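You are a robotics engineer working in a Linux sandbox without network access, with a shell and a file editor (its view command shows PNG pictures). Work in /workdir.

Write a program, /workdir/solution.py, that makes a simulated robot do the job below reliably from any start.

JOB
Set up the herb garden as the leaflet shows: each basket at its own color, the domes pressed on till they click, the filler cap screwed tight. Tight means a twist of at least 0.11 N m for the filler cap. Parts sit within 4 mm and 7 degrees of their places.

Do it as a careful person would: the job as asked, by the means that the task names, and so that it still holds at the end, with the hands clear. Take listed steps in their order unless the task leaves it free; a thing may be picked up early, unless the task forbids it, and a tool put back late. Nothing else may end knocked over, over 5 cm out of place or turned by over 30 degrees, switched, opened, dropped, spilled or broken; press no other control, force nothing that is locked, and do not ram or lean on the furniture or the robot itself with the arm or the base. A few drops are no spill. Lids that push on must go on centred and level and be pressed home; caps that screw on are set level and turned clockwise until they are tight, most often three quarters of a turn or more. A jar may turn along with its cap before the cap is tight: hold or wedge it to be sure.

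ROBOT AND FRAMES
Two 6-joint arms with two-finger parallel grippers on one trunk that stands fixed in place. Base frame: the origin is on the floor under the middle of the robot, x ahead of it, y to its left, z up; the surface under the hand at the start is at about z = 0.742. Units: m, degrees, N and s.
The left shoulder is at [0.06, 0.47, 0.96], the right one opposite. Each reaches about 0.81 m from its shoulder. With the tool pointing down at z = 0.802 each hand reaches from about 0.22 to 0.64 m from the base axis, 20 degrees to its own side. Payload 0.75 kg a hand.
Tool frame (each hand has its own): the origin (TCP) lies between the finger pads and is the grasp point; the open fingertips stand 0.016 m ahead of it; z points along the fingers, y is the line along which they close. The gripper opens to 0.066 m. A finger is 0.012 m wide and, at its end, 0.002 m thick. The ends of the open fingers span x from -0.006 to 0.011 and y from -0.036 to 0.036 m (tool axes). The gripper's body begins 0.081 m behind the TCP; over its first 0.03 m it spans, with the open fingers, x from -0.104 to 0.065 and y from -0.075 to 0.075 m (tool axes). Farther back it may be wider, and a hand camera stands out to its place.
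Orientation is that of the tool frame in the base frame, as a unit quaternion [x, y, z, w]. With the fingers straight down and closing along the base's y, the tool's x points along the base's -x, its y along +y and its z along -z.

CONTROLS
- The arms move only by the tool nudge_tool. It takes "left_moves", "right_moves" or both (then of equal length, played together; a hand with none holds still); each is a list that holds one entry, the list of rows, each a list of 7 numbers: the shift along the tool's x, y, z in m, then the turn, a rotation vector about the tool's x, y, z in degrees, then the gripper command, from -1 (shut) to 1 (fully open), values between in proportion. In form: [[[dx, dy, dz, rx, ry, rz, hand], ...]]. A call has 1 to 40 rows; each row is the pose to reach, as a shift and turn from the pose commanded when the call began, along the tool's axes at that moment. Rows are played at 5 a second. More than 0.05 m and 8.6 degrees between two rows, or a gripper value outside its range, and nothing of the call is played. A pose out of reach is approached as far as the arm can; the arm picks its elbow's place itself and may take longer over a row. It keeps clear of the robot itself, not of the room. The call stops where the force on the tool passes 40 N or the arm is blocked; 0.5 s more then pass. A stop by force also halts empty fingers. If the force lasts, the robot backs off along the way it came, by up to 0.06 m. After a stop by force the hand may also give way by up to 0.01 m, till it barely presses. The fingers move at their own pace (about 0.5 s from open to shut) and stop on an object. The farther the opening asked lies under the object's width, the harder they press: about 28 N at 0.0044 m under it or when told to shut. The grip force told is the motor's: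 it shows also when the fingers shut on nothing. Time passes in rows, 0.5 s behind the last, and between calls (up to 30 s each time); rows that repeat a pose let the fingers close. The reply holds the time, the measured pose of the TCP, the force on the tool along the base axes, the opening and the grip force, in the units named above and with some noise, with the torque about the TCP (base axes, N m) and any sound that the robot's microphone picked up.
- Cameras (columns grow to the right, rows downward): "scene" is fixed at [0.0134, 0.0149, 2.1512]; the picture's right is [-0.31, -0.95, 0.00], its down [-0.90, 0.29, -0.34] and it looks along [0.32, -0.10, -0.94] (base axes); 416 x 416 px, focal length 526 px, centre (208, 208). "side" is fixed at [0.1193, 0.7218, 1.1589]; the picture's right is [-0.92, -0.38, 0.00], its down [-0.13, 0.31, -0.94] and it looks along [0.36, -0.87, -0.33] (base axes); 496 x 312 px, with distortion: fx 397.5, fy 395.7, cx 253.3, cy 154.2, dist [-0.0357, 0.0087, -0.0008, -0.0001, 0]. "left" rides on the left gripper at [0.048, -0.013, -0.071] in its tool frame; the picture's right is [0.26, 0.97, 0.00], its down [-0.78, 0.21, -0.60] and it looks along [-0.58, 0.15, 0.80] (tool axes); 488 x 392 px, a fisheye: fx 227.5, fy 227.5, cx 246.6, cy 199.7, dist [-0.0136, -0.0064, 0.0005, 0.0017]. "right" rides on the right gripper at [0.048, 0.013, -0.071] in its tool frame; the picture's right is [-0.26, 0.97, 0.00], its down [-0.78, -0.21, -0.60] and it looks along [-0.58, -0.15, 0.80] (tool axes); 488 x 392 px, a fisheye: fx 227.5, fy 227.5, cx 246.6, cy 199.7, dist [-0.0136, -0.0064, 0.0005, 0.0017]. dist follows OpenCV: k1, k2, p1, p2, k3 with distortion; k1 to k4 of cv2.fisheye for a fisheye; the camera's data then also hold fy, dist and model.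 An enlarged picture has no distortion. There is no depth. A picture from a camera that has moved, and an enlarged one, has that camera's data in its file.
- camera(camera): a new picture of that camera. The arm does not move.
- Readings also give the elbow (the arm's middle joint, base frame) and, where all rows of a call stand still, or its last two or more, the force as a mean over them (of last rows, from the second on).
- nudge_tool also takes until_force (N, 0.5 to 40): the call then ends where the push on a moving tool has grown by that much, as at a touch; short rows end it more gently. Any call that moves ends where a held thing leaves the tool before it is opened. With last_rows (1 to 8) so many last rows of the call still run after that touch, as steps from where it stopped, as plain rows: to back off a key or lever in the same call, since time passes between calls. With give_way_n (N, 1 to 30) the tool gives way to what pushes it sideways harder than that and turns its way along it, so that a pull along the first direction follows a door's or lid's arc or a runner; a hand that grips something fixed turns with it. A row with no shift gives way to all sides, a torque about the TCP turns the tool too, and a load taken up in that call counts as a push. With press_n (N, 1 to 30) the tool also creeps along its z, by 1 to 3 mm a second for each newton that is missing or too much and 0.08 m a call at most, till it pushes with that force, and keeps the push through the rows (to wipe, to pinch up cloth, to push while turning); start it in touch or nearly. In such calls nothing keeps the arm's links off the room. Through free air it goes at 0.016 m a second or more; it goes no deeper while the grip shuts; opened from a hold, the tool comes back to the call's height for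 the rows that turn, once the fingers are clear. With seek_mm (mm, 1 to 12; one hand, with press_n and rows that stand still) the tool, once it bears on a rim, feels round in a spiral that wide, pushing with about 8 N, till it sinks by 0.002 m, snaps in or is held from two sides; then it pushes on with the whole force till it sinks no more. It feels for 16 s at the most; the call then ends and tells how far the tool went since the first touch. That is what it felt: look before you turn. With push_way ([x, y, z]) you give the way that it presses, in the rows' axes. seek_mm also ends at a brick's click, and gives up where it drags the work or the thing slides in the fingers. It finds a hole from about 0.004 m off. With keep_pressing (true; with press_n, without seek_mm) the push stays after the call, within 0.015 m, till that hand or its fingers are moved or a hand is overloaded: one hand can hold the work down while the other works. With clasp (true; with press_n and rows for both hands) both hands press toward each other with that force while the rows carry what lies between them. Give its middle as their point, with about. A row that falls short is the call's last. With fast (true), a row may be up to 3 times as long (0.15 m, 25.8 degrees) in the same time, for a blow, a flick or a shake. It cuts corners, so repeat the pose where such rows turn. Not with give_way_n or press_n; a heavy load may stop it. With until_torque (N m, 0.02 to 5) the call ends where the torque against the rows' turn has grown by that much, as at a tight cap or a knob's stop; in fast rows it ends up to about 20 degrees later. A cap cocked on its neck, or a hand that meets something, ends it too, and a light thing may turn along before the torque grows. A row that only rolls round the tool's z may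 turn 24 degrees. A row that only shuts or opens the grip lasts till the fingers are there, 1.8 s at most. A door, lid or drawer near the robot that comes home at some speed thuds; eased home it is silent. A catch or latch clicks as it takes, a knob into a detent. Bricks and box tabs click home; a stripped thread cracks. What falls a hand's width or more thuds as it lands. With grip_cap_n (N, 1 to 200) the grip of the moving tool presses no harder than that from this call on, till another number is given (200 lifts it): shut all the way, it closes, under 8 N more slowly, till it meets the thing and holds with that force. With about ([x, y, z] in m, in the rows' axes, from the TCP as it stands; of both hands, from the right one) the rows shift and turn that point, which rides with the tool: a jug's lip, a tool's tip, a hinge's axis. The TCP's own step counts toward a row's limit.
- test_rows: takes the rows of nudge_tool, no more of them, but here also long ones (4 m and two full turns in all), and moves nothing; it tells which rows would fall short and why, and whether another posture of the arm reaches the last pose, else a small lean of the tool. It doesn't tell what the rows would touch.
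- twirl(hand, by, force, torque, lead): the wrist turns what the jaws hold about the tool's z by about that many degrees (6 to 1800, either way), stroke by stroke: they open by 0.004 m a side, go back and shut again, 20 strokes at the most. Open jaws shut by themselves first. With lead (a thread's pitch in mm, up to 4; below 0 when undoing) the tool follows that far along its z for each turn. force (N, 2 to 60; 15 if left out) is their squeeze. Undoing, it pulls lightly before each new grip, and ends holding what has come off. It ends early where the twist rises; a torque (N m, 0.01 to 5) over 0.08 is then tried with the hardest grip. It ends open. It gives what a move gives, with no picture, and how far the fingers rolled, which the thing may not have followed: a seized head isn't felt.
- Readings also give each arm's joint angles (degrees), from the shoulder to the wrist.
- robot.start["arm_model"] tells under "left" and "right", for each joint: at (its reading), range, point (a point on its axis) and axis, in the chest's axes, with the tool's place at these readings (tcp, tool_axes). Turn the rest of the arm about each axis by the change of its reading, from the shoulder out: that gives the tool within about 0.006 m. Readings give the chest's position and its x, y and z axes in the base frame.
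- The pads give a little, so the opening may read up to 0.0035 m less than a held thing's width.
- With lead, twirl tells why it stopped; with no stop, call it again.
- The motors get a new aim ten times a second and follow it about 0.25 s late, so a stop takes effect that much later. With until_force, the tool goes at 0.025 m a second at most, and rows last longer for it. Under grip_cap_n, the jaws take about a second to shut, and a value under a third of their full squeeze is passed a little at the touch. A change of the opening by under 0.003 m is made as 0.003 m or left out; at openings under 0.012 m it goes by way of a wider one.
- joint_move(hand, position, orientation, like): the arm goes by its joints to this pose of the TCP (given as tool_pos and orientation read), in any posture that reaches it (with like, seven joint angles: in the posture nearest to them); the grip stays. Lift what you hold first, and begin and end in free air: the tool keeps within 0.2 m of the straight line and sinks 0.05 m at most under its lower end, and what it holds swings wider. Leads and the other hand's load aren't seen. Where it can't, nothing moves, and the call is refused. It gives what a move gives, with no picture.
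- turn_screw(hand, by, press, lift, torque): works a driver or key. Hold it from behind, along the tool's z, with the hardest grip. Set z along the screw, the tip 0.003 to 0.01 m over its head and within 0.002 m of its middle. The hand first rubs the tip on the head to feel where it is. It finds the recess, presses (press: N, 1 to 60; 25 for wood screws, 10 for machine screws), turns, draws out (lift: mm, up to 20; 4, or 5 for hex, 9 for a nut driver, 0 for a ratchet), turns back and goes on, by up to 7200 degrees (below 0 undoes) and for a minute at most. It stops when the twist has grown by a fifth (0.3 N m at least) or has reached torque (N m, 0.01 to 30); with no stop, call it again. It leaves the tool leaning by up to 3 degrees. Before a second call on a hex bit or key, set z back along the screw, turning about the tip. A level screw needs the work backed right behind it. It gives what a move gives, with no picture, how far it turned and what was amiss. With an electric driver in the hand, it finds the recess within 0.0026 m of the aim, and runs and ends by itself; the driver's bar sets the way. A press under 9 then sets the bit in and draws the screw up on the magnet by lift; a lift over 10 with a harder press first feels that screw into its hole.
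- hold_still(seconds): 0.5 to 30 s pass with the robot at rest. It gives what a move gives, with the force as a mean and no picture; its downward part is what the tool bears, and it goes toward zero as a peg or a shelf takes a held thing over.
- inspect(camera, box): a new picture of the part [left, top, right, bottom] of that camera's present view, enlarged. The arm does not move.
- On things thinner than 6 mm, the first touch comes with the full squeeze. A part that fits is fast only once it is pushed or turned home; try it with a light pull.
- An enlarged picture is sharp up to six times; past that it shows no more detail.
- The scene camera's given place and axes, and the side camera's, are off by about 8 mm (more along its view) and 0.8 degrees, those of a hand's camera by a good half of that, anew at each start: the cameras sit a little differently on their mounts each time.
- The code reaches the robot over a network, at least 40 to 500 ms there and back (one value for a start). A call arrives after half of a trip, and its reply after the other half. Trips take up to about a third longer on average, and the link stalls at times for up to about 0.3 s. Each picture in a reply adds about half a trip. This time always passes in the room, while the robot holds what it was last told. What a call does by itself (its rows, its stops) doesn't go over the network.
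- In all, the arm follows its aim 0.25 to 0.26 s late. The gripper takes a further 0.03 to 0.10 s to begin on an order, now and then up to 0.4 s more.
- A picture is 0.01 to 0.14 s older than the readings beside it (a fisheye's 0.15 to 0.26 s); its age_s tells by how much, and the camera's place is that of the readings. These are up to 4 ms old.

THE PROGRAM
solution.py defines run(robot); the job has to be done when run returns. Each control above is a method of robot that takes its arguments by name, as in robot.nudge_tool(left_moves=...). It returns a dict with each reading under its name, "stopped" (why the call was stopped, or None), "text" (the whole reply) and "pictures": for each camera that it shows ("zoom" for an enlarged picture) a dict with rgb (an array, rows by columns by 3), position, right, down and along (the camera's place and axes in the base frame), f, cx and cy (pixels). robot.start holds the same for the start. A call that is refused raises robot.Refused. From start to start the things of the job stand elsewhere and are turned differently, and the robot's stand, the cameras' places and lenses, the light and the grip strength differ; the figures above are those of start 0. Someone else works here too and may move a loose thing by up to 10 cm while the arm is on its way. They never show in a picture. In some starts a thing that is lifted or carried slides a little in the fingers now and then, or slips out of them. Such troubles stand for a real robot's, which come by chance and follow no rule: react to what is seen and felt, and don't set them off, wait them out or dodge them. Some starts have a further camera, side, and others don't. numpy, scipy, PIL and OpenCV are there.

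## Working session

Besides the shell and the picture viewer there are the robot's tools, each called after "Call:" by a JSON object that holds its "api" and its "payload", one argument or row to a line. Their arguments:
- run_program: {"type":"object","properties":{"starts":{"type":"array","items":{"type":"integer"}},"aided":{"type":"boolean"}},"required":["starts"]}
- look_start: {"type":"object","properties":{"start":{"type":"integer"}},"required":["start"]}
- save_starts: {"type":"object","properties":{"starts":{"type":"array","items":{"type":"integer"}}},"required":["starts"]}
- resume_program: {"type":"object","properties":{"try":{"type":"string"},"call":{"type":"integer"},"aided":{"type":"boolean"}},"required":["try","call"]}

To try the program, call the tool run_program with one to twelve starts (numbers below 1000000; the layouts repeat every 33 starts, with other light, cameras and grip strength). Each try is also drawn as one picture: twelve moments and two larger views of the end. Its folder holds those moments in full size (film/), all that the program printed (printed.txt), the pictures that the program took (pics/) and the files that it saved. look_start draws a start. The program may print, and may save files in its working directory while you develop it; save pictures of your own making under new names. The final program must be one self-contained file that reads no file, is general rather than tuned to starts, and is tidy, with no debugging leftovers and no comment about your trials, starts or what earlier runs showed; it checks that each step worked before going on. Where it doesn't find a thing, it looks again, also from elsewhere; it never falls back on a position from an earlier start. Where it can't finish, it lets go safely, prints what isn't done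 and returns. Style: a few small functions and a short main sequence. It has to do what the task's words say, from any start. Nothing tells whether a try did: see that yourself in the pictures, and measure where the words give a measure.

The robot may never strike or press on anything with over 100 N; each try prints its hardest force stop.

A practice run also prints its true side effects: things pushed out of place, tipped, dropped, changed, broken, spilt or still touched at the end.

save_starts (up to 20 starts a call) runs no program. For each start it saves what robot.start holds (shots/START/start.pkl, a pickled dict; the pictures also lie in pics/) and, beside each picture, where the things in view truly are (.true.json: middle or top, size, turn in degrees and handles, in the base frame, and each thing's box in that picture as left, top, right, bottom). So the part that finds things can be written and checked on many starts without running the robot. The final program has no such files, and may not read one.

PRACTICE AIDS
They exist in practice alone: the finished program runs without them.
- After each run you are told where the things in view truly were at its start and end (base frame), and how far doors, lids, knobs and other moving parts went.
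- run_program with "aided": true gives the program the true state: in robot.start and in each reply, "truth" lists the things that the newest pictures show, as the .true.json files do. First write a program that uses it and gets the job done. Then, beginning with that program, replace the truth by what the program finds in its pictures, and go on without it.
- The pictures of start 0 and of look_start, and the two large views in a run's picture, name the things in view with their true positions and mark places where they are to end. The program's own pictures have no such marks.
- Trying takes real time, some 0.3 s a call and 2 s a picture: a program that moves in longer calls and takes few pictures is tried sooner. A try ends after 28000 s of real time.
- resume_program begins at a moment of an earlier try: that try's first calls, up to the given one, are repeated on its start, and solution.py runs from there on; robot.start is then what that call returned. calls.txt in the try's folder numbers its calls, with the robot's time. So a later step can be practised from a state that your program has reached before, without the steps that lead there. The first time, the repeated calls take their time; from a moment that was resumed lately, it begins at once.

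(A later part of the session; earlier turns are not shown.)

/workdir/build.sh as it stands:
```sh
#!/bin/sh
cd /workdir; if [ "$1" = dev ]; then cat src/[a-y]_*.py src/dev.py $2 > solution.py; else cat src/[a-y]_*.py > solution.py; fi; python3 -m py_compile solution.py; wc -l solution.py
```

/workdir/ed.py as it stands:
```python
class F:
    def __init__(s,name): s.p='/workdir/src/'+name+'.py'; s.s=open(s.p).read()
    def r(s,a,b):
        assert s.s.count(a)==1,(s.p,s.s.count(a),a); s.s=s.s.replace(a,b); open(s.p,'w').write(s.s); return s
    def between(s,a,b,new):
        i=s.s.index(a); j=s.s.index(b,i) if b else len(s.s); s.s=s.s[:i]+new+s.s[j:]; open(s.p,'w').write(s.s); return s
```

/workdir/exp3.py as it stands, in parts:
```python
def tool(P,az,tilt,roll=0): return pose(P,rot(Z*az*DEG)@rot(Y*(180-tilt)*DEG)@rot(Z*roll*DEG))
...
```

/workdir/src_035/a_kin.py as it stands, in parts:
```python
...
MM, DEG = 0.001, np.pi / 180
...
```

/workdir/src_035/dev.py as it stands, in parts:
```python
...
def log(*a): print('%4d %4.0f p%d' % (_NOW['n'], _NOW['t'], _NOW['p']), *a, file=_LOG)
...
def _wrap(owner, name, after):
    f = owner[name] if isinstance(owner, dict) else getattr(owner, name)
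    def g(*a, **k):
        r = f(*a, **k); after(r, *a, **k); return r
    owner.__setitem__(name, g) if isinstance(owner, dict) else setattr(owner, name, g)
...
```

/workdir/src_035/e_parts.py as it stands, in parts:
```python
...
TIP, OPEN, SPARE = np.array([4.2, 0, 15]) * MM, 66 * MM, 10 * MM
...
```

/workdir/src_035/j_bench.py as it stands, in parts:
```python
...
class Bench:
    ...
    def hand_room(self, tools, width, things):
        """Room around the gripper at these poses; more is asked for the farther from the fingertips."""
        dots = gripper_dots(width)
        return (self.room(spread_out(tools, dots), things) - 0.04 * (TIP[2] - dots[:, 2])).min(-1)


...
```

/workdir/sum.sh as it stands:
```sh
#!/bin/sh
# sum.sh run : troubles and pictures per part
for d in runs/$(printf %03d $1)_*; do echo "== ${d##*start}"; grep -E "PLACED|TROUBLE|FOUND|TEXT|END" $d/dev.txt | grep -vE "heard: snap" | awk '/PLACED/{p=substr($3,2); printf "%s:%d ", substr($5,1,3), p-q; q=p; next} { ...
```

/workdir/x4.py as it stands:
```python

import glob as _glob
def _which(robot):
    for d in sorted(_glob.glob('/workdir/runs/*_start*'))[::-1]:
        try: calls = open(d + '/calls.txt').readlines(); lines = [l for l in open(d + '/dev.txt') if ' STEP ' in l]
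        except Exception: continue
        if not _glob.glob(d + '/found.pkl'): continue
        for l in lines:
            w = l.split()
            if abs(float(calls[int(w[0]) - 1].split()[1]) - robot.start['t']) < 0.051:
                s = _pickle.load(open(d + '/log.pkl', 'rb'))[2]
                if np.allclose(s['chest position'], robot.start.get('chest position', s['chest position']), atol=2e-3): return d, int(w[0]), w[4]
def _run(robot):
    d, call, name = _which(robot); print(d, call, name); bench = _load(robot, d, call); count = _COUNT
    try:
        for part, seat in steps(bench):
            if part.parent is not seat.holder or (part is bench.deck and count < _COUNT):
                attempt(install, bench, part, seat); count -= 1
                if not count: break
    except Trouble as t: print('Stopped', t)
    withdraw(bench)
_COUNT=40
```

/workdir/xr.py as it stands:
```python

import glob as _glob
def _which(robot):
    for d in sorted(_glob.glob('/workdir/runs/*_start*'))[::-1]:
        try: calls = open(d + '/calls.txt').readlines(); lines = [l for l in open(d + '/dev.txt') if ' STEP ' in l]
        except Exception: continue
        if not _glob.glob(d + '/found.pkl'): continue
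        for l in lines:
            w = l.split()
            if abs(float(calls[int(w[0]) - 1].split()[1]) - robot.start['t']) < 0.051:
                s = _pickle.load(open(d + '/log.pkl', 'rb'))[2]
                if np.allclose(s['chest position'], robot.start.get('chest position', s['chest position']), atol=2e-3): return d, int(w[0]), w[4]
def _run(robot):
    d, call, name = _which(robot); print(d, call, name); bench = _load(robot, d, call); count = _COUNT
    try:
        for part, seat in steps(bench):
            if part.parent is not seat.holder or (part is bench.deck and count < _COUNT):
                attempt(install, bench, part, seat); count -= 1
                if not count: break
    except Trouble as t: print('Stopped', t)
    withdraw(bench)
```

```bash
cd /workdir && cat > t.py <<'EOF'
from ed import F
g = F('g_belief')
g.r('''    """A step did not go as planned."""
''', '''    """A step did not go as planned."""


MISHAPS = Trouble, ValueError, IndexError, cv2.error  # the sums may fail on a picture that shows nothing of use
''')
y = F('y_main')
y.r('''        except Trouble as trouble:
            print(f'{part.name}''', '''        except MISHAPS as trouble:
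            print(f'{part.name}''')
y.r('''        except Trouble as trouble:
            print(f'withdrawing''', '''        except MISHAPS as trouble:
            print(f'withdrawing''')
y.r('''    except Trouble as trouble:
        print(f'Stopped''', '''    except MISHAPS as trouble:
        print(f'Stopped''')
d = F('dev')
d.r("_wrap(globals(), 'label_colours'", "_wrap(globals(), 'sink', lambda r, b, arm, seat: log(' FALL %.1f' % (r / MM), 'room %.1f' % (b.hand_room(arm.tool.T, arm.width, [(seat.holder.kind.shape, seat.holder.T)]) / MM)))\n_wrap(globals(), 'label_colours'")
EOF
python3 t.py; (cat xr.py; echo "_COUNT=40") > x4.py; ./build.sh dev x4.py; ls runs | tail -14
```

```text
2116 solution.py
034_start80
034_start81
035_start75
035_start79
035_start82
035_start83
035_start84
035_start85
035_start86
035_start87
035_start88
035_start89
035_start90
035_start91
```

Call:
{"api": "resume_program", "payload": {
  "try": "035_start79",
  "call": 255
}}

```text
start 79: the program ran to its end; ended at 1483 s after 445 calls; force stops 0; side effects: none; picture: runs/036_start79/film.png
truly, at the start (base frame, m): herb garden tank middle [0.469, -0.151, 0.78], turned -98.0 degrees; garden pump middle [0.345, -0.334, 0.77], turned -39.0 degrees; herb garden deck middle [0.362, 0.138, 0.763], turned -104.0 degrees; green pod basket middle [0.318, -0.42, 0.772], turned -110.0 degrees; peat sponge middle [0.566, -0.216, 0.775], turned -124.0 degrees; yellow pod basket middle [0.267, -0.057, 0.772], turned -151.0 degrees; peat sponge middle [0.476, -0.358, 0.775], turned 79.0 degrees; blue pod basket middle [0.249, -0.393, 0.772], turned -33.0 degrees; peat sponge middle [0.607, -0.053, 0.775], turned 173.0 degrees; purple pod basket middle [0.238,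 -0.22, 0.772], turned -95.0 degrees; peat sponge middle [0.287, -0.294, 0.775], turned 72.0 degrees; orange pod basket middle [0.309, -0.189, 0.772], turned -177.0 degrees; peat sponge middle [0.555, -0.29, 0.775], turned 37.0 degrees; lamp post middle [0.256, -0.467, 0.755], turned -104.0 degrees; grow lamp middle [0.49, -0.499, 0.763], turned 20.0 degrees; filler cap middle [0.326, -0.254, 0.756], turned -14.0 degrees
truly, at the end (base frame, m): herb garden tank middle [0.468, -0.152, 0.78], turned -98.0 degrees; garden pump middle [0.489, -0.085, 0.776], turned 82.0 degrees; herb garden deck middle [0.457, -0.149, 0.823], turned -99.0 degrees; green pod basket middle [0.461, -0.034, 0.807], turned 123.0 degrees; peat sponge middle [0.455, -0.092, 0.813], turned -115.0 degrees; yellow pod basket middle [0.455, -0.092, 0.807], turned -172.0 degrees; peat sponge middle [0.429, -0.26, 0.813], turned 105.0 degrees; blue pod basket middle [0.445, -0.146, 0.807], turned -1.0 degrees; peat sponge middle [0.461, -0.033, 0.813], turned -148.0 degrees; purple pod basket middle [0.437, -0.203, 0.807], turned -75.0 degrees; peat sponge middle [0.437, -0.204, 0.813], turned 46.0 degrees; orange pod basket middle [0.428, -0.26, 0.807], turned 180.0 degrees; peat sponge middle [0.444, -0.147, 0.813], turned 73.0 degrees; lamp post middle [0.521, -0.16, 0.858], turned -98.0 degrees; grow lamp middle [0.474, -0.153, 0.925], turned -98.0 degrees; filler cap middle [0.474, -0.253, 0.827], turned -7.0 degrees
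/workdir/runs/035_start79 255 sponge
dome: it is not where it was
```

```bash
cd /workdir && grep -E "FALL|TROUBLE|FOUND" runs/036_start79/dev.txt; cat mockall.sh; sed -n 1,200p mock.py | head -120
```

```text
  21  583 p10  FALL 11.9 room 7.6
  40  616 p18  FALL 9.0 room 6.8
  60  660 p26  FALL 11.9 room 5.9
  81  697 p35  FALL 9.0 room 7.6
 100  730 p43  FALL 10.0 room 6.9
 121  776 p50  FALL 4.4 room 2.8
 173  894 p67  FALL 4.4 room 2.3
 189  936 p71 TROUBLE it is not where it was
 206  963 p83 FOUND dome table [0.63 0.2  0.76] [-0. -0.  1.]
 242 1047 p96  FALL 4.4 room 4.1
 286 1146 p110  FALL 4.4 room 2.2
 354 1287 p135  FALL 4.4 room 5.3
 404 1385 p157  FALL 0.0 room 23.7
 436 1454 p172  FALL 0.0 room 21.8
cd /workdir; L=${@:-$(seq 0 32) 67 68 69 70 71 2035 63 2044}; echo $L | tr ' ' '\n' | xargs -P2 -n4 sh -c 'python3 mock.py "$@" 2>&1 | uniq | tr "\n" " " | sed "s/ calls [0-9]* pics [0-9]* cpu \([0-9]*\) / \1\n/g"' _ | cut -c1-330 > v/m.txt; cat v/m.txt
"""kinematic mock: ideal arms, faked perception"""
import os; os.environ["OPENBLAS_NUM_THREADS"]="1"; os.environ["OMP_NUM_THREADS"]="1"
import glob, sys, pickle, lay, time, traceback
for _f in sorted(glob.glob('/workdir/src/[a-y]_*.py')): exec(compile(open(_f).read(),_f,'exec'))
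np.set_printoptions(precision=2,suppress=True,linewidth=220)
def truth_poses(things):
    out={}
    for t in things:
        n=t['name']; key={'herb garden tank':'tank','garden pump':'pump','herb garden deck':'deck','peat sponge':'sponge','lamp post':'post','grow lamp':'lamp','filler cap':'filler cap'}.get(n,n.replace(' pod',''))
        T=pose((*t['centre'][:2],t['foot_top_z'][0]),Z*t['yaw']*DEG)
        if key=='tank': T=T@pose((0,-.0125,0))
        if key=='post': T=T@POST.rests[0]
        out.setdefault(key,[]).append(T)
    return out
class Mock:
    class Refused(Exception): pass
    def __init__(self,i):
        self.start=pickle.load(open(f'/workdir/shots/{i}/start.pkl','rb')); s=self.start; self.t=0; self.n=0; self.p=0
        self.cmd={a:pose(s[a+'_tool_pos'],Rotation.from_quat(s[a+'_orientation']).as_matrix()) for a in ('left','right')}
        self.mount={a:inv(self.cmd[a])@View(s['pictures'][a],None).given for a in self.cmd}
        self.foot={a:pose((.06,y,.96)) for a,y in (('left',.47),('right',-.47))}
        self.q={a:joints_for(inv(self.foot[a])@self.cmd[a]) for a in self.cmd}; self.w={a:.066 for a in self.cmd}; self.stop_w={a:0 for a in self.cmd}
    def T(self,a): return self.foot[a]@chain(self.q[a])[6]
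    def go(self,a,T):
        c=joints_for(inv(self.foot[a])@T); assert np.isfinite(c).all(),'command out of reach'
        g=weight(chain(c)); mid=c-LAG[:,0]-LAG[:,1]*g; band=LAG[:,2]+LAG[:,3]*abs(g)
        self.q[a]=np.clip(self.q[a],mid-band,mid+band); self.cmd[a]=T
    def reply(self):
        r={'stopped':None,'text':'','t':self.t}; self.n+=1
        for a in self.cmd:
            T=self.T(a); r.update({a+'_tool_pos':T[:3,3].round(4).tolist(),a+'_orientation':Rotation.from_matrix(T[:3,:3]).as_quat().round(3).tolist(),a+'_grip_width':max(self.w[a],self.stop_w[a]),a+'_wrist_force':[0,0,0],a+'_torque':[0,0,0],a+'_joint angles':[0]*7})
        return r
    def nudge_tool(self,**k):
        for a in self.cmd:
            if a+'_moves' in k:
                S=self.cmd[a]; last=pose(); assert len(k[a+'_moves'][0])<=40
                for row in k[a+'_moves'][0]:
                    D=pose(row[:3],np.radians(row[3:6])); d=twist(inv(last)@D); last=D
                    if np.linalg.norm(d[:3])>.05 or np.linalg.norm(d[3:])>8.6*DEG or abs(row[6])>1: raise self.Refused(str(d))
                    self.go(a,S@D); self.w[a]=.033*(row[6]+1); self.t+=.2
        self.t+=.8; return self.reply()
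    def joint_move(self,hand,position,orientation,like): self.go(hand,pose(position,Rotation.from_quat(orientation).as_matrix())); return self.reply()
    def camera(self,camera):
        p=dict(self.start['pictures'][camera]); self.p+=1; self.t+=.4
        if camera in self.cmd:
            C=self.T(camera)@self.mount[camera]; p.update(position=C[:3,3],right=C[:3,0],down=C[:3,1],along=C[:3,2])
        return {'pictures':{camera:p},'text':''}
    def inspect(self,camera,box): return {'pictures':{'zoom':self.camera(camera)['pictures'][camera]},'text':''}
if __name__=='__main__':
    exec(open('/workdir/mock_patch.py').read())
    for arg in sys.argv[1:]:
        i,*d=map(int,arg.split(':')); LAYOUT=i%33; R=Mock(i); t0=time.time(); TR=truth_poses(lay.things(LAYOUT))
        SHIFT=pose(np.r_[(truth_poses(lay.things(i))['tank'][0]-TR['tank'][0])[:2,3]+np.array(d or (0,0))*MM,0])
        try: run(R)
        except Exception: traceback.print_exc(limit=-3)
        print('layout',arg,'t %.0f calls %d pics %d cpu %.0f'%(R.t,R.n,R.p,time.time()-t0))
```

```bash
cd /workdir && cat > t.py <<'EOF'
from ed import F
F('m_handle').r("bench.hand_room(tools, arm.width, [holder]) > 6 * MM]", "bench.hand_room(tools, arm.width + SPARE, [holder]) > 5 * MM]")
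EOF
python3 t.py; ./build.sh dev; rm -rf src_037; cp -r src src_037
```

```text
2094 solution.py
```

Call:
{"api": "run_program", "payload": {
  "starts": [92,93,94,95,96,97,98,99,100,101,103,104]
}}

```text
start 92: the program ran to its end; ended at 1188 s after 693 calls; force stops 0; side effects: none; picture: runs/037_start92/film.png
truly, at the start (base frame, m): herb garden tank middle [0.45, -0.072, 0.778], turned -80.0 degrees; garden pump middle [0.495, -0.262, 0.768], turned 20.0 degrees; herb garden deck middle [0.24, 0.14, 0.761], turned -78.0 degrees; green pod basket middle [0.278, -0.288, 0.77], turned -77.0 degrees; peat sponge middle [0.549, 0.131, 0.773], turned -68.0 degrees; yellow pod basket middle [0.287, -0.067, 0.77], turned -61.0 degrees; peat sponge middle [0.469, 0.139, 0.773], turned -47.0 degrees; blue pod basket middle [0.387, -0.384, 0.77], turned 99.0 degrees; peat sponge middle [0.561, 0.015, 0.773], turned -159.0 degrees; purple pod basket middle [0.363, -0.202, 0.77], turned -85.0 degrees; peat sponge middle [0.309, -0.422, 0.773], turned -99.0 degrees; orange pod basket middle [0.271, -0.227, 0.77], turned -76.0 degrees; peat sponge middle [0.401, -0.286, 0.773], turned -49.0 degrees; lamp post middle [0.387, -0.501, 0.753], turned -92.0 degrees; grow lamp middle [0.671, -0.414, 0.761], turned -148.0 degrees; filler cap middle [0.475, -0.376, 0.754], turned -83.0 degrees
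truly, at the end (base frame, m): herb garden tank middle [0.447, -0.078, 0.778], turned -83.0 degrees; garden pump middle [0.45, -0.008, 0.774], turned -83.0 degrees; herb garden deck middle [0.435, -0.08, 0.821], turned -83.0 degrees; green pod basket middle [0.41, 0.033, 0.805], turned -144.0 degrees; peat sponge middle [0.416, -0.025, 0.811], turned -74.0 degrees; yellow pod basket middle [0.416, -0.025, 0.805], turned -72.0 degrees; peat sponge middle [0.41, 0.034, 0.811], turned -79.0 degrees; blue pod basket middle [0.424, -0.081, 0.805], turned 136.0 degrees; peat sponge middle [0.425, -0.081, 0.811], turned -165.0 degrees; purple pod basket middle [0.43, -0.139, 0.805], turned -47.0 degrees; peat sponge middle [0.438, -0.195, 0.811], turned -74.0 degrees; orange pod basket middle [0.439, -0.195, 0.805], turned -80.0 degrees; peat sponge middle [0.429, -0.139, 0.811], turned -27.0 degrees; lamp post middle [0.5, -0.071, 0.856], turned -83.0 degrees; grow lamp middle [0.452, -0.078, 0.923], turned -83.0 degrees; filler cap middle [0.481, -0.175, 0.825], turned -46.0 degrees

start 93: the program ran to its end; ended at 1321 s after 708 calls; force stops 0; side effects: none; picture: runs/037_start93/film.png
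truly, at the start (base frame, m): herb garden tank middle [0.47, -0.074, 0.777], turned -79.0 degrees; garden pump middle [0.585, -0.079, 0.767], turned 176.0 degrees; herb garden deck middle [0.24, 0.162, 0.759], turned -85.0 degrees; green pod basket middle [0.292, -0.306, 0.769], turned -166.0 degrees; peat sponge middle [0.448, 0.146, 0.772], turned 2.0 degrees; yellow pod basket middle [0.324, -0.058, 0.769], turned 42.0 degrees; peat sponge middle [0.389, -0.165, 0.772], turned -86.0 degrees; blue pod basket middle [0.359, -0.412, 0.769], turned 99.0 degrees; peat sponge middle [0.463, -0.264, 0.772], turned -4.0 degrees; purple pod basket middle [0.348, -0.222, 0.769], turned -74.0 degrees; peat sponge middle [0.407, -0.277, 0.772], turned -66.0 degrees; orange pod basket middle [0.279, -0.198, 0.769], turned -60.0 degrees; peat sponge middle [0.599, -0.188, 0.772], turned 49.0 degrees; lamp post middle [0.464, -0.497, 0.752], turned -69.0 degrees; grow lamp middle [0.612, -0.385, 0.759], turned -81.0 degrees; filler cap middle [0.483, -0.382, 0.752], turned 148.0 degrees
truly, at the end (base frame, m): herb garden tank middle [0.47, -0.074, 0.777], turned -79.0 degrees; garden pump middle [0.468, -0.003, 0.773], turned 100.0 degrees; herb garden deck middle [0.458, -0.076, 0.819], turned -79.0 degrees; green pod basket middle [0.424, 0.035, 0.804], turned 54.0 degrees; peat sponge middle [0.424, 0.035, 0.81], turned 0.0 degrees; yellow pod basket middle [0.436, -0.023, 0.804], turned 34.0 degrees; peat sponge middle [0.437, -0.024, 0.81], turned -64.0 degrees; blue pod basket middle [0.447, -0.077, 0.804], turned 2.0 degrees; peat sponge middle [0.457, -0.133, 0.81], turned -68.0 degrees; purple pod basket middle [0.458, -0.133, 0.804], turned -77.0 degrees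; peat sponge middle [0.47, -0.189, 0.81], turned -73.0 degrees; orange pod basket middle [0.469, -0.189, 0.804], turned -67.0 degrees; peat sponge middle [0.447, -0.078, 0.81], turned 42.0 degrees; lamp post middle [0.522, -0.064, 0.854], turned -79.0 degrees; grow lamp middle [0.475, -0.072, 0.921], turned -79.0 degrees; filler cap middle [0.51, -0.168, 0.823], turned 175.0 degrees
deck: it is not between the fingers

start 94: the program ran to its end; ended at 1266 s after 695 calls; force stops 0; side effects: none; picture: runs/037_start94/film.png
truly, at the start (base frame, m): herb garden tank middle [0.507, -0.07, 0.764], turned 115.0 degrees; garden pump middle [0.375, -0.339, 0.754], turned 154.0 degrees; herb garden deck middle [0.245, 0.152, 0.746], turned -80.0 degrees; green pod basket middle [0.301, -0.303, 0.756], turned -86.0 degrees; peat sponge middle [0.479, -0.27, 0.759], turned -80.0 degrees; yellow pod basket middle [0.313, -0.046, 0.756], turned -102.0 degrees; peat sponge middle [0.328, -0.133, 0.759], turned 22.0 degrees; blue pod basket middle [0.291, -0.378, 0.756], turned -78.0 degrees; peat sponge middle [0.342, -0.2, 0.759], turned -65.0 degrees; purple pod basket middle [0.275, -0.23, 0.756], turned 42.0 degrees; peat sponge middle [0.372, -0.122, 0.759], turned 155.0 degrees; orange pod basket middle [0.274, -0.14, 0.756], turned -86.0 degrees; peat sponge middle [0.437, -0.31, 0.759], turned 85.0 degrees; lamp post middle [0.444, -0.489, 0.739], turned -63.0 degrees; grow lamp middle [0.631, -0.372, 0.746], turned 121.0 degrees; filler cap middle [0.48, -0.394, 0.739], turned -70.0 degrees
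truly, at the end (base frame, m): herb garden tank middle [0.508, -0.07, 0.764], turned 115.0 degrees; garden pump middle [0.528, -0.138, 0.76], turned -65.0 degrees; herb garden deck middle [0.52, -0.065, 0.806], turned 115.0 degrees; green pod basket middle [0.58, -0.163, 0.791], turned 77.0 degrees; peat sponge middle [0.554, -0.111, 0.797], turned -135.0 degrees; yellow pod basket middle [0.555, -0.112, 0.791], turned -173.0 degrees; peat sponge middle [0.506, -0.008, 0.797], turned -172.0 degrees; blue pod basket middle [0.53, -0.061, 0.791], turned -166.0 degrees; peat sponge middle [0.53, -0.061, 0.797], turned 105.0 degrees; purple pod basket middle [0.507, -0.008, 0.791], turned -156.0 degrees; peat sponge middle [0.483, 0.043, 0.797], turned 29.0 degrees; orange pod basket middle [0.483, 0.042, 0.791], turned -89.0 degrees; peat sponge middle [0.58, -0.163, 0.797], turned -98.0 degrees; lamp post middle [0.459, -0.093, 0.841], turned 115.0 degrees; grow lamp middle [0.502, -0.073, 0.908], turned 115.0 degrees; filler cap middle [0.448, 0.011, 0.81], turned -88.0 degrees

start 95: the program ran to its end; ended at 1236 s after 751 calls; force stops 0; side effects: none; picture: runs/037_start95/film.png
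truly, at the start (base frame, m): herb garden tank middle [0.475, 0.028, 0.782], turned -90.0 degrees; garden pump middle [0.389, -0.3, 0.772], turned 14.0 degrees; herb garden deck middle [0.317, 0.291, 0.765], turned -95.0 degrees; green pod basket middle [0.324, -0.172, 0.774], turned -173.0 degrees; peat sponge middle [0.482, 0.399, 0.777], turned 106.0 degrees; yellow pod basket middle [0.35, -0.02, 0.774], turned -91.0 degrees; peat sponge middle [0.509, 0.244, 0.777], turned -141.0 degrees; blue pod basket middle [0.264, -0.326, 0.774], turned -178.0 degrees; peat sponge middle [0.298, -0.082, 0.777], turned -38.0 degrees; purple pod basket middle [0.245, -0.136, 0.774], turned -92.0 degrees; peat sponge middle [0.602, -0.042, 0.777], turned -8.0 degrees; orange pod basket middle [0.317, 0.068, 0.774], turned -81.0 degrees; peat sponge middle [0.331, -0.301, 0.777], turned 133.0 degrees; lamp post middle [0.3, -0.381, 0.757], turned -97.0 degrees; grow lamp middle [0.519, -0.291, 0.765], turned -87.0 degrees; filler cap middle [0.32, -0.231, 0.758], turned -176.0 degrees
truly, at the end (base frame, m): herb garden tank middle [0.508, -0.023, 0.782], turned -89.0 degrees; garden pump middle [0.519, 0.047, 0.778], turned -90.0 degrees; herb garden deck middle [0.496, -0.023, 0.825], turned -90.0 degrees; green pod basket middle [0.482, 0.092, 0.809], turned -127.0 degrees; peat sponge middle [0.482, 0.091, 0.815], turned 91.0 degrees; yellow pod basket middle [0.482, 0.035, 0.809], turned -77.0 degrees; peat sponge middle [0.483, 0.034, 0.815], turned -126.0 degrees; blue pod basket middle [0.483, -0.023, 0.809], turned 105.0 degrees; peat sponge middle [0.485, -0.081, 0.815], turned -72.0 degrees; purple pod basket middle [0.484, -0.081, 0.809], turned -51.0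 degrees; peat sponge middle [0.483, -0.023, 0.815], turned 14.0 degrees; orange pod basket middle [0.485, -0.136, 0.809], turned -98.0 degrees; peat sponge middle [0.485, -0.136, 0.815], turned 130.0 degrees; lamp post middle [0.561, -0.022, 0.859], turned 91.0 degrees; grow lamp middle [0.513, -0.023, 0.926], turned -89.0 degrees; filler cap middle [0.529, -0.123, 0.829], turned 94.0 degrees
pump: stopped in row 6 (right hand): the held thing left the tool; the commanded pose is now the measured one

start 96: the program ran to its end; ended at 1286 s after 775 calls; force stops 0; side effects: none; picture: runs/037_start96/film.png
truly, at the start (base frame, m): herb garden tank middle [0.49, -0.039, 0.782], turned -71.0 degrees; garden pump middle [0.403, -0.246, 0.772], turned 13.0 degrees; herb garden deck middle [0.239, 0.239, 0.764], turned -82.0 degrees; green pod basket middle [0.277, -0.258, 0.774], turned -90.0 degrees; peat sponge middle [0.367, -0.138, 0.777], turned -52.0 degrees; yellow pod basket middle [0.269, -0.01, 0.774], turned 99.0 degrees; peat sponge middle [0.328, -0.024, 0.777], turned -102.0 degrees; blue pod basket middle [0.329, -0.341, 0.774], turned 110.0 degrees; peat sponge middle [0.244, -0.21, 0.777], turned -176.0 degrees; purple pod basket middle [0.302, -0.155, 0.774], turned -59.0 degrees; peat sponge middle [0.292, -0.473, 0.777], turned -170.0 degrees; orange pod basket middle [0.279, -0.081, 0.774], turned -84.0 degrees; peat sponge middle [0.346, -0.251, 0.777], turned 57.0 degrees; lamp post middle [0.38, -0.418, 0.757], turned -81.0 degrees; grow lamp middle [0.549, -0.333, 0.764], turned -94.0 degrees; filler cap middle [0.433, -0.333, 0.757], turned -81.0 degrees
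truly, at the end (base frame, m): herb garden tank middle [0.487, -0.041, 0.782], turned -72.0 degrees; garden pump middle [0.475, 0.029, 0.778], turned -72.0 degrees; herb garden deck middle [0.476, -0.045, 0.824], turned -72.0 degrees; green pod basket middle [0.428, 0.06, 0.809], turned 104.0 degrees; peat sponge middle [0.446, 0.007, 0.815], turned 22.0 degrees; yellow pod basket middle [0.446, 0.006, 0.809], turned 148.0 degrees; peat sponge middle [0.428, 0.06, 0.815], turned -89.0 degrees; blue pod basket middle [0.465, -0.049, 0.809], turned 68.0 degrees; peat sponge middle [0.465, -0.05, 0.815], turned -128.0 degrees; purple pod basket middle [0.482, -0.102, 0.809], turned -56.0 degrees; peat sponge middle [0.5, -0.157, 0.815], turned -119.0 degrees; orange pod basket middle [0.501, -0.157, 0.809], turned -108.0 degrees; peat sponge middle [0.482, -0.102, 0.815], turned 25.0 degrees; lamp post middle [0.538, -0.024, 0.859], turned 108.0 degrees; grow lamp middle [0.492, -0.039, 0.926], turned -72.0 degrees; filler cap middle [0.539, -0.129, 0.828], turned -123.0 degrees

start 97: the program ran to its end; ended at 1520 s after 829 calls; force stops 0; side effects: none; picture: runs/037_start97/film.png
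truly, at the start (base frame, m): herb garden tank middle [0.434, -0.236, 0.774], turned -93.0 degrees; garden pump middle [0.416, -0.438, 0.764], turned -123.0 degrees; herb garden deck middle [0.291, 0.029, 0.756], turned -93.0 degrees; green pod basket middle [0.23, -0.393, 0.766], turned 178.0 degrees; peat sponge middle [0.304, -0.327, 0.769], turned 69.0 degrees; yellow pod basket middle [0.234, -0.236, 0.766], turned -88.0 degrees; peat sponge middle [0.578, -0.34, 0.769], turned 58.0 degrees; blue pod basket middle [0.208, -0.467, 0.766], turned -82.0 degrees; peat sponge middle [0.594, -0.238, 0.769], turned -74.0 degrees; purple pod basket middle [0.228, -0.309, 0.766], turned -91.0 degrees; peat sponge middle [0.289, -0.665, 0.769], turned 152.0 degrees; orange pod basket middle [0.302, -0.245, 0.766], turned -39.0 degrees; peat sponge middle [0.35, -0.43, 0.769], turned -7.0 degrees; lamp post middle [0.255, -0.585, 0.749], turned -87.0 degrees; grow lamp middle [0.515, -0.567, 0.756], turned -93.0 degrees; filler cap middle [0.343, -0.479, 0.749], turned 162.0 degrees
truly, at the end (base frame, m): herb garden tank middle [0.434, -0.236, 0.774], turned -93.0 degrees; garden pump middle [0.449, -0.167, 0.77], turned 86.0 degrees; herb garden deck middle [0.422, -0.235, 0.816], turned -94.0 degrees; green pod basket middle [0.416, -0.12, 0.801], turned -137.0 degrees; peat sponge middle [0.413, -0.176, 0.807], turned 102.0 degrees; yellow pod basket middle [0.413, -0.176, 0.801], turned -41.0 degrees; peat sponge middle [0.411, -0.233, 0.807], turned 70.0 degrees; blue pod basket middle [0.411, -0.234, 0.801], turned -56.0 degrees; peat sponge middle [0.417, -0.119, 0.807], turned -49.0 degrees; purple pod basket middle [0.407, -0.29, 0.801], turned -65.0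 degrees; peat sponge middle [0.404, -0.348, 0.807], turned -137.0 degrees; orange pod basket middle [0.403, -0.348, 0.801], turned -58.0 degrees; peat sponge middle [0.407, -0.289, 0.807], turned 18.0 degrees; lamp post middle [0.255, -0.585, 0.749], turned -87.0 degrees; grow lamp middle [0.515, -0.567, 0.756], turned -93.0 degrees; filler cap middle [0.448, -0.336, 0.82], turned 129.0 degrees
dome: no grip reaches both the part and its place
dome: no grip reaches both the part and its place
dome: no grip reaches both the part and its place
dome: no grip reaches both the part and its place
dome: no grip reaches both the part and its place
dome: no grip reaches both the part and its place
dome: no grip reaches both the part and its place
dome: no grip reaches both the part and its place
dome: no grip reaches both the part and its place
Stopped, as the dome could not be fitted. Not done: lamp, post, dome, dome, dome

start 98: the program ran to its end; ended at 1719 s after 827 calls; force stops 0; side effects: none; picture: runs/037_start98/film.png
truly, at the start (base frame, m): herb garden tank middle [0.524, 0.025, 0.768], turned -81.0 degrees; garden pump middle [0.555, -0.172, 0.758], turned 81.0 degrees; herb garden deck middle [0.305, 0.292, 0.751], turned -78.0 degrees; green pod basket middle [0.364, -0.168, 0.76], turned -88.0 degrees; peat sponge middle [0.586, 0.38, 0.763], turned -12.0 degrees; yellow pod basket middle [0.309, 0.057, 0.76], turned 90.0 degrees; peat sponge middle [0.416, -0.062, 0.763], turned -34.0 degrees; blue pod basket middle [0.47, -0.213, 0.76], turned -175.0 degrees; peat sponge middle [0.666, 0.207, 0.763], turned 101.0 degrees; purple pod basket middle [0.413, 0.027, 0.76], turned -88.0 degrees; peat sponge middle [0.347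, -0.098, 0.763], turned 151.0 degrees; orange pod basket middle [0.328, -0.03, 0.76], turned -103.0 degrees; peat sponge middle [0.386, -0.277, 0.763], turned 123.0 degrees; lamp post middle [0.537, -0.376, 0.743], turned -85.0 degrees; grow lamp middle [0.726, -0.245, 0.751], turned -102.0 degrees; filler cap middle [0.482, -0.325, 0.744], turned -4.0 degrees
truly, at the end (base frame, m): herb garden tank middle [0.517, 0.022, 0.768], turned -82.0 degrees; garden pump middle [0.519, 0.092, 0.764], turned 99.0 degrees; herb garden deck middle [0.505, 0.02, 0.811], turned -82.0 degrees; green pod basket middle [0.479, 0.132, 0.795], turned -20.0 degrees; peat sponge middle [0.478, 0.132, 0.801], turned -34.0 degrees; yellow pod basket middle [0.486, 0.076, 0.795], turned 109.0 degrees; peat sponge middle [0.493, 0.02, 0.801], turned -8.0 degrees; blue pod basket middle [0.493, 0.02, 0.795], turned 152.0 degrees; peat sponge middle [0.486, 0.076, 0.801], turned 116.0 degrees; purple pod basket middle [0.5, -0.039, 0.795], turned -80.0 degrees; peat sponge middle [0.499, -0.039, 0.801], turned 100.0 degrees; orange pod basket middle [0.508, -0.094, 0.795], turned -128.0 degrees; peat sponge middle [0.508, -0.095, 0.801], turned 68.0 degrees; lamp post middle [0.57, 0.028, 0.846], turned -82.0 degrees; grow lamp middle [0.522, 0.022, 0.913], turned -82.0 degrees; filler cap middle [0.551, -0.074, 0.815], turned -174.0 degrees
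pump: it is not where it was

start 99: the program ran to its end; ended at 1571 s after 763 calls; force stops 0; side effects: none; picture: runs/037_start99/film.png
truly, at the start (base frame, m): herb garden tank middle [0.5, -0.164, 0.782], turned -95.0 degrees; garden pump middle [0.311, -0.258, 0.772], turned -159.0 degrees; herb garden deck middle [0.38, 0.162, 0.764], turned -94.0 degrees; green pod basket middle [0.219, -0.346, 0.774], turned -82.0 degrees; peat sponge middle [0.336, -0.202, 0.777], turned -164.0 degrees; yellow pod basket middle [0.257, -0.078, 0.774], turned -111.0 degrees; peat sponge middle [0.32, -0.147, 0.777], turned -79.0 degrees; blue pod basket middle [0.312, -0.342, 0.774], turned 9.0 degrees; peat sponge middle [0.389, -0.341, 0.777], turned 112.0 degrees; purple pod basket middle [0.237, -0.226, 0.774], turned -102.0 degrees; peat sponge middle [0.281, -0.576, 0.777], turned 72.0 degrees; orange pod basket middle [0.264, -0.156, 0.774], turned -14.0 degrees; peat sponge middle [0.612, -0.411, 0.777], turned 19.0 degrees; lamp post middle [0.306, -0.472, 0.757], turned -102.0 degrees; grow lamp middle [0.494, -0.518, 0.764], turned 79.0 degrees; filler cap middle [0.371, -0.416, 0.757], turned 23.0 degrees
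truly, at the end (base frame, m): herb garden tank middle [0.5, -0.164, 0.782], turned -95.0 degrees; garden pump middle [0.518, -0.095, 0.778], turned 85.0 degrees; herb garden deck middle [0.489, -0.162, 0.824], turned -95.0 degrees; green pod basket middle [0.486, -0.048, 0.809], turned 119.0 degrees; peat sponge middle [0.483, -0.104, 0.815], turned -176.0 degrees; yellow pod basket middle [0.483, -0.104, 0.809], turned -168.0 degrees; peat sponge middle [0.486, -0.048, 0.815], turned -150.0 degrees; blue pod basket middle [0.478, -0.16, 0.809], turned 23.0 degrees; peat sponge middle [0.478, -0.16, 0.815], turned 109.0 degrees; purple pod basket middle [0.473, -0.217, 0.809], turned -69.0 degrees; peat sponge middle [0.469, -0.273, 0.815], turned 124.0 degrees; orange pod basket middle [0.469, -0.273, 0.809], turned -40.0 degrees; peat sponge middle [0.474, -0.217, 0.815], turned 79.0 degrees; lamp post middle [0.554, -0.169, 0.859], turned 85.0 degrees; grow lamp middle [0.506, -0.165, 0.926], turned -95.0 degrees; filler cap middle [0.514, -0.264, 0.828], turned 33.0 degrees
post: stopped in row 6 (right hand): the held thing left the tool; the commanded pose is now the measured one

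start 100: the program ran to its end; ended at 1569 s after 775 calls; force stops 0; side effects: none; picture: runs/037_start100/film.png
truly, at the start (base frame, m): herb garden tank middle [0.465, -0.088, 0.765], turned -90.0 degrees; garden pump middle [0.591, -0.305, 0.755], turned 111.0 degrees; herb garden deck middle [0.29, 0.15, 0.747], turned -92.0 degrees; green pod basket middle [0.358, -0.319, 0.757], turned -141.0 degrees; peat sponge middle [0.317, -0.109, 0.76], turned -175.0 degrees; yellow pod basket middle [0.356, -0.043, 0.757], turned -2.0 degrees; peat sponge middle [0.521, 0.122, 0.76], turned -154.0 degrees; blue pod basket middle [0.347, -0.394, 0.757], turned -126.0 degrees; peat sponge middle [0.595, -0.121, 0.76], turned 35.0 degrees; purple pod basket middle [0.286, -0.215, 0.757], turned 132.0 degrees; peat sponge middle [0.368, -0.529, 0.76], turned 101.0 degrees; orange pod basket middle [0.253, -0.137, 0.757], turned -81.0 degrees; peat sponge middle [0.501, -0.293, 0.76], turned -126.0 degrees; lamp post middle [0.333, -0.461, 0.74], turned -95.0 degrees; grow lamp middle [0.558, -0.46, 0.747], turned 19.0 degrees; filler cap middle [0.427, -0.325, 0.74], turned -62.0 degrees
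truly, at the end (base frame, m): herb garden tank middle [0.465, -0.088, 0.765], turned -90.0 degrees; garden pump middle [0.478, -0.019, 0.761], turned 90.0 degrees; herb garden deck middle [0.454, -0.088, 0.807], turned -90.0 degrees; green pod basket middle [0.443, 0.027, 0.792], turned 171.0 degrees; peat sponge middle [0.442, -0.032, 0.798], turned -173.0 degrees; yellow pod basket middle [0.442, -0.032, 0.792], turned 30.0 degrees; peat sponge middle [0.442, 0.027, 0.798], turned 173.0 degrees; blue pod basket middle [0.441, -0.089, 0.792], turned -96.0 degrees; peat sponge middle [0.441, -0.088, 0.798], turned 49.0 degrees; purple pod basket middle [0.442, -0.144, 0.792], turned 131.0 degrees; peat sponge middle [0.442, -0.203, 0.798], turned 153.0 degrees; orange pod basket middle [0.442, -0.203, 0.792], turned -140.0 degrees; peat sponge middle [0.442, -0.144, 0.798], turned -112.0 degrees; lamp post middle [0.519, -0.088, 0.842], turned 90.0 degrees; grow lamp middle [0.471, -0.088, 0.909], turned -90.0 degrees; filler cap middle [0.486, -0.188, 0.811], turned -47.0 degrees
dome: it is not where it was

start 101: the program ran to its end; ended at 1585 s after 809 calls; force stops 0; side effects: none; picture: runs/037_start101/film.png
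truly, at the start (base frame, m): herb garden tank middle [0.521, -0.077, 0.779], turned -81.0 degrees; garden pump middle [0.638, -0.157, 0.769], turned -170.0 degrees; herb garden deck middle [0.295, 0.165, 0.761], turned -79.0 degrees; green pod basket middle [0.363, -0.311, 0.771], turned -107.0 degrees; peat sponge middle [0.669, -0.241, 0.774], turned 62.0 degrees; yellow pod basket middle [0.334, -0.041, 0.771], turned 143.0 degrees; peat sponge middle [0.444, -0.206, 0.774], turned 28.0 degrees; blue pod basket middle [0.352, -0.394, 0.771], turned -169.0 degrees; peat sponge middle [0.626, -0.059, 0.774], turned -36.0 degrees; purple pod basket middle [0.383, -0.225, 0.771], turned -112.0 degrees; peat sponge middle [0.61, -0.248, 0.774], turned 4.0 degrees; orange pod basket middle [0.383, -0.157, 0.771], turned -86.0 degrees; peat sponge middle [0.324, -0.26, 0.774], turned 16.0 degrees; lamp post middle [0.454, -0.476, 0.754], turned -61.0 degrees; grow lamp middle [0.724, -0.365, 0.762], turned 5.0 degrees; filler cap middle [0.485, -0.381, 0.754], turned 113.0 degrees
truly, at the end (base frame, m): herb garden tank middle [0.519, -0.078, 0.779], turned -81.0 degrees; garden pump middle [0.519, -0.007, 0.775], turned -82.0 degrees; herb garden deck middle [0.508, -0.079, 0.821], turned -81.0 degrees; green pod basket middle [0.478, 0.032, 0.806], turned 3.0 degrees; peat sponge middle [0.487, -0.026, 0.812], turned 106.0 degrees; yellow pod basket middle [0.487, -0.025, 0.806], turned 154.0 degrees; peat sponge middle [0.478, 0.032, 0.812], turned 93.0 degrees; blue pod basket middle [0.496, -0.081, 0.806], turned -69.0 degrees; peat sponge middle [0.515, -0.193, 0.812], turned 29.0 degrees; purple pod basket middle [0.505, -0.137, 0.806], turned 146.0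 degrees; peat sponge middle [0.495, -0.081, 0.812], turned 8.0 degrees; orange pod basket middle [0.514, -0.193, 0.806], turned -111.0 degrees; peat sponge middle [0.505, -0.138, 0.812], turned 63.0 degrees; lamp post middle [0.572, -0.07, 0.856], turned -81.0 degrees; grow lamp middle [0.525, -0.078, 0.923], turned -81.0 degrees; filler cap middle [0.556, -0.173, 0.826], turned 166.0 degrees

start 103: the program ran to its end; ended at 1450 s after 821 calls; force stops 0; side effects: none; picture: runs/037_start103/film.png
truly, at the start (base frame, m): herb garden tank middle [0.515, -0.118, 0.782], turned -95.0 degrees; garden pump middle [0.295, -0.531, 0.772], turned -135.0 degrees; herb garden deck middle [0.37, 0.146, 0.764], turned -92.0 degrees; green pod basket middle [0.431, -0.324, 0.774], turned -117.0 degrees; peat sponge middle [0.356, -0.311, 0.777], turned 56.0 degrees; yellow pod basket middle [0.388, -0.1, 0.774], turned -90.0 degrees; peat sponge middle [0.355, -0.153, 0.777], turned -128.0 degrees; blue pod basket middle [0.333, -0.396, 0.774], turned 109.0 degrees; peat sponge middle [0.645, -0.1, 0.777], turned -30.0 degrees; purple pod basket middle [0.298, -0.213, 0.774], turned -106.0 degrees; peat sponge middle [0.644, -0.251, 0.777], turned 72.0 degrees; orange pod basket middle [0.296, -0.048, 0.774], turned -96.0 degrees; peat sponge middle [0.305, -0.112, 0.777], turned -63.0 degrees; lamp post middle [0.358, -0.471, 0.757], turned -95.0 degrees; grow lamp middle [0.581, -0.408, 0.764], turned -86.0 degrees; filler cap middle [0.452, -0.399, 0.757], turned -76.0 degrees
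truly, at the end (base frame, m): herb garden tank middle [0.514, -0.117, 0.782], turned -95.0 degrees; garden pump middle [0.532, -0.048, 0.778], turned 85.0 degrees; herb garden deck middle [0.503, -0.116, 0.824], turned -95.0 degrees; green pod basket middle [0.5, -0.002, 0.809], turned -158.0 degrees; peat sponge middle [0.481, -0.229, 0.815], turned 42.0 degrees; yellow pod basket middle [0.495, -0.059, 0.809], turned 98.0 degrees; peat sponge middle [0.49, -0.116, 0.815], turned -119.0 degrees; blue pod basket middle [0.49, -0.116, 0.809], turned 64.0 degrees; peat sponge middle [0.499, -0.003, 0.815], turned -30.0 degrees; purple pod basket middle [0.487, -0.171, 0.809], turned -116.0 degrees; peat sponge middle [0.488, -0.17, 0.815], turned 92.0 degrees; orange pod basket middle [0.481, -0.229, 0.809], turned -132.0 degrees; peat sponge middle [0.495, -0.058, 0.815], turned -130.0 degrees; lamp post middle [0.568, -0.122, 0.859], turned 85.0 degrees; grow lamp middle [0.52, -0.118, 0.926], turned -95.0 degrees; filler cap middle [0.528, -0.218, 0.828], turned -65.0 degrees
dome: it is not where it was

start 104: the program ran to its end; ended at 1357 s after 874 calls; force stops 0; side effects: none; picture: runs/037_start104/film.png
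truly, at the start (base frame, m): herb garden tank middle [0.482, -0.025, 0.779], turned -92.0 degrees; garden pump middle [0.42, -0.248, 0.769], turned -100.0 degrees; herb garden deck middle [0.34, 0.243, 0.761], turned -96.0 degrees; green pod basket middle [0.282, -0.233, 0.771], turned 122.0 degrees; peat sponge middle [0.591, 0.085, 0.774], turned 74.0 degrees; yellow pod basket middle [0.303, 0.036, 0.771], turned -58.0 degrees; peat sponge middle [0.367, -0.088, 0.774], turned -117.0 degrees; blue pod basket middle [0.304, -0.349, 0.771], turned -86.0 degrees; peat sponge middle [0.365, -0.211, 0.774], turned -175.0 degrees; purple pod basket middle [0.35, -0.145, 0.771], turned -3.0 degrees; peat sponge middle [0.279, -0.163, 0.774], turned 167.0 degrees; orange pod basket middle [0.284, -0.055, 0.771], turned 21.0 degrees; peat sponge middle [0.507, -0.24, 0.774], turned 107.0 degrees; lamp post middle [0.305, -0.417, 0.754], turned -85.0 degrees; grow lamp middle [0.654, -0.35, 0.761], turned -128.0 degrees; filler cap middle [0.46, -0.312, 0.754], turned -150.0 degrees
truly, at the end (base frame, m): herb garden tank middle [0.482, -0.025, 0.779], turned -92.0 degrees; garden pump middle [0.496, 0.045, 0.775], turned 88.0 degrees; herb garden deck middle [0.469, -0.025, 0.821], turned -92.0 degrees; green pod basket middle [0.459, 0.09, 0.806], turned -22.0 degrees; peat sponge middle [0.46, 0.09, 0.812], turned 104.0 degrees; yellow pod basket middle [0.458, 0.033, 0.806], turned -52.0 degrees; peat sponge middle [0.458, 0.033, 0.812], turned -108.0 degrees; blue pod basket middle [0.456, -0.026, 0.806], turned 93.0 degrees; peat sponge middle [0.456, -0.081, 0.812], turned -174.0 degrees; purple pod basket middle [0.457, -0.081, 0.806], turned -1.0 degrees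; peat sponge middle [0.456, -0.025, 0.812], turned -30.0 degrees; orange pod basket middle [0.453, -0.139, 0.806], turned 7.0 degrees; peat sponge middle [0.452, -0.139, 0.812], turned 102.0 degrees; lamp post middle [0.535, -0.028, 0.856], turned -92.0 degrees; grow lamp middle [0.487, -0.026, 0.923], turned -92.0 degrees; filler cap middle [0.499, -0.126, 0.825], turned -107.0 degrees
```

```bash
cd /workdir; ./sum.sh 37 2>&1 | cut -c1-220 | head -40; grep -E "PLAN dome|STEP dome|TROUBLE|FOUND" runs/037_start97/dev.txt | cut -c1-150
```

```text
== 100
pum:29 dec:16 fil:15 dec:0 gre:10 yel:8 blu:9 pur:8 ora:8 spo:8 spo:9 spo:8 spo:8 spo:8 dom:12 dom:35 dom:11 {524  p203 TROUBLE it is not where it was} {540  p215 FOUND dome table [0.4 0.18 0.75] [-0. -0. 1.]} dom:28 dom
== 101
pum:52 dec:19 fil:26 dec:0 gre:10 yel:8 blu:8 pur:8 ora:8 spo:8 spo:8 spo:10 spo:9 spo:8 dom:27 dom:12 dom:18 dom:15 dom:15 pos:16 lam:29 {809  p314 END cpu 186} 
== 103
pum:27 dec:16 fil:13 dec:0 gre:10 yel:8 blu:8 pur:8 ora:8 spo:8 spo:8 spo:8 spo:8 spo:8 dom:12 {394  p151 TROUBLE it is not where it was} {408  p162 FOUND dome table [0.59 0.28 0.76] [ 0. -0. 1.]} dom:28 dom:18 dom:19 do
== 104
pum:44 dec:56 fil:40 dec:0 gre:10 yel:8 blu:8 pur:8 ora:8 spo:8 spo:8 spo:8 spo:8 spo:8 dom:10 dom:12 dom:10 dom:9 dom:15 pos:51 lam:28 {874  p357 END cpu 194} 
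== 92
pum:29 dec:17 fil:16 dec:0 gre:10 yel:9 blu:8 pur:8 ora:8 spo:8 spo:9 spo:8 spo:8 spo:9 dom:10 dom:10 dom:10 dom:15 dom:15 pos:30 lam:21 {693  p258 END cpu 151} 
== 93
pum:30 {70  p32 TROUBLE it is not between the fingers} {84  p43 FOUND deck table [0.29 0.12 0.76] [-0. 0. 1.]} dec:29 fil:27 dec:0 gre:10 yel:9 blu:8 pur:8 ora:9 spo:8 spo:8 spo:8 spo:8 spo:11 dom:11 dom:11 dom:11 dom:21
== 94
pum:28 dec:16 fil:19 dec:0 gre:10 yel:8 blu:8 pur:8 ora:9 spo:14 spo:8 spo:8 spo:8 spo:8 dom:10 dom:11 dom:15 dom:16 dom:10 pos:22 lam:18 {695  p254 END cpu 177} 
== 95
{43  p20 TEXT stopped in row 6 (right hand): the held thing left the tool; t} {43  p20 TROUBLE stopped in row 6 (right hand): the held thing left the tool} {57  p30 FOUND pump table [ 0.39 -0.3 0.77] [0. 0. 1.]} pum:43 d
== 96
pum:30 dec:37 fil:17 dec:0 gre:12 yel:8 blu:8 pur:8 ora:9 spo:8 spo:8 spo:8 spo:9 spo:8 dom:11 dom:12 dom:11 dom:19 dom:16 pos:27 lam:34 {775  p300 END cpu 172} 
== 97
pum:28 dec:15 fil:38 dec:0 gre:12 yel:8 blu:8 pur:8 ora:8 spo:8 spo:8 spo:9 spo:8 spo:8 dom:10 dom:10 {470  p186 TROUBLE no grip reaches both the part and its place} {484  p197 FOUND dome table [0.69 0.01 0.75] [-0. 0. 1
== 98
{39  p20 TROUBLE it is not where it was} {53  p31 FOUND pump table [ 0.53 -0.23 0.76] [-0. 0. 1.]} pum:46 dec:19 fil:28 dec:0 gre:18 yel:8 blu:8 pur:8 ora:8 spo:8 spo:9 spo:10 spo:8 spo:8 dom:10 dom:11 dom:10 dom:12 dom:
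== 99
pum:28 dec:20 fil:15 dec:0 gre:10 yel:9 blu:8 pur:8 ora:9 spo:8 spo:8 spo:8 spo:8 spo:8 dom:11 dom:17 dom:19 dom:18 dom:18 {655  p240 TEXT stopped in row 6 (right hand): the held thing left the tool;} {655  p240 TROUBLE 
 404  717 p166 STEP dome
 404  717 p166 PLAN dome [0.43 0.19] left tilt -40 width 0.038 stop None
 438  790 p176 STEP dome
 438  790 p176 PLAN dome [0.51 0.01] right tilt 30 width 0.038 stop None
 470  845 p186 STEP dome
 470  845 p186 TROUBLE no grip reaches both the part and its place
 484  855 p197 FOUND dome table [0.69 0.01 0.75] [-0.  0.  1.]
 484  855 p197 TROUBLE no grip reaches both the part and its place
 512  907 p216 FOUND dome table [0.67 0.   0.76] [-0.  1. -0.]
 512  907 p216 TROUBLE no grip reaches both the part and its place
 543  960 p235 FOUND dome table [0.67 0.   0.76] [-0.  1. -0.]
 543  960 p235 TROUBLE no grip reaches both the part and its place
 572 1010 p253 FOUND dome table [0.69 0.01 0.76] [0. 1. 0.]
 572 1010 p253 TROUBLE no grip reaches both the part and its place
 601 1061 p271 FOUND dome table [0.68 0.01 0.76] [-0.  1.  0.]
 601 1061 p271 TROUBLE no grip reaches both the part and its place
 684 1230 p314 FOUND dome table [0.68 0.01 0.76] [-0.  1. -0.]
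 684 1230 p314 TROUBLE no grip reaches both the part and its place
 771 1405 p359 FOUND dome table [0.69 0.01 0.76] [ 0.  1. -0.]
 771 1405 p359 TROUBLE no grip reaches both the part and its place
 826 1510 p389 FOUND dome table [0.68 0.01 0.76] [0. 1. 0.]
 826 1510 p389 TROUBLE no grip reaches both the part and its place
 826 1510 p389 TROUBLE the dome could not be fitted
```

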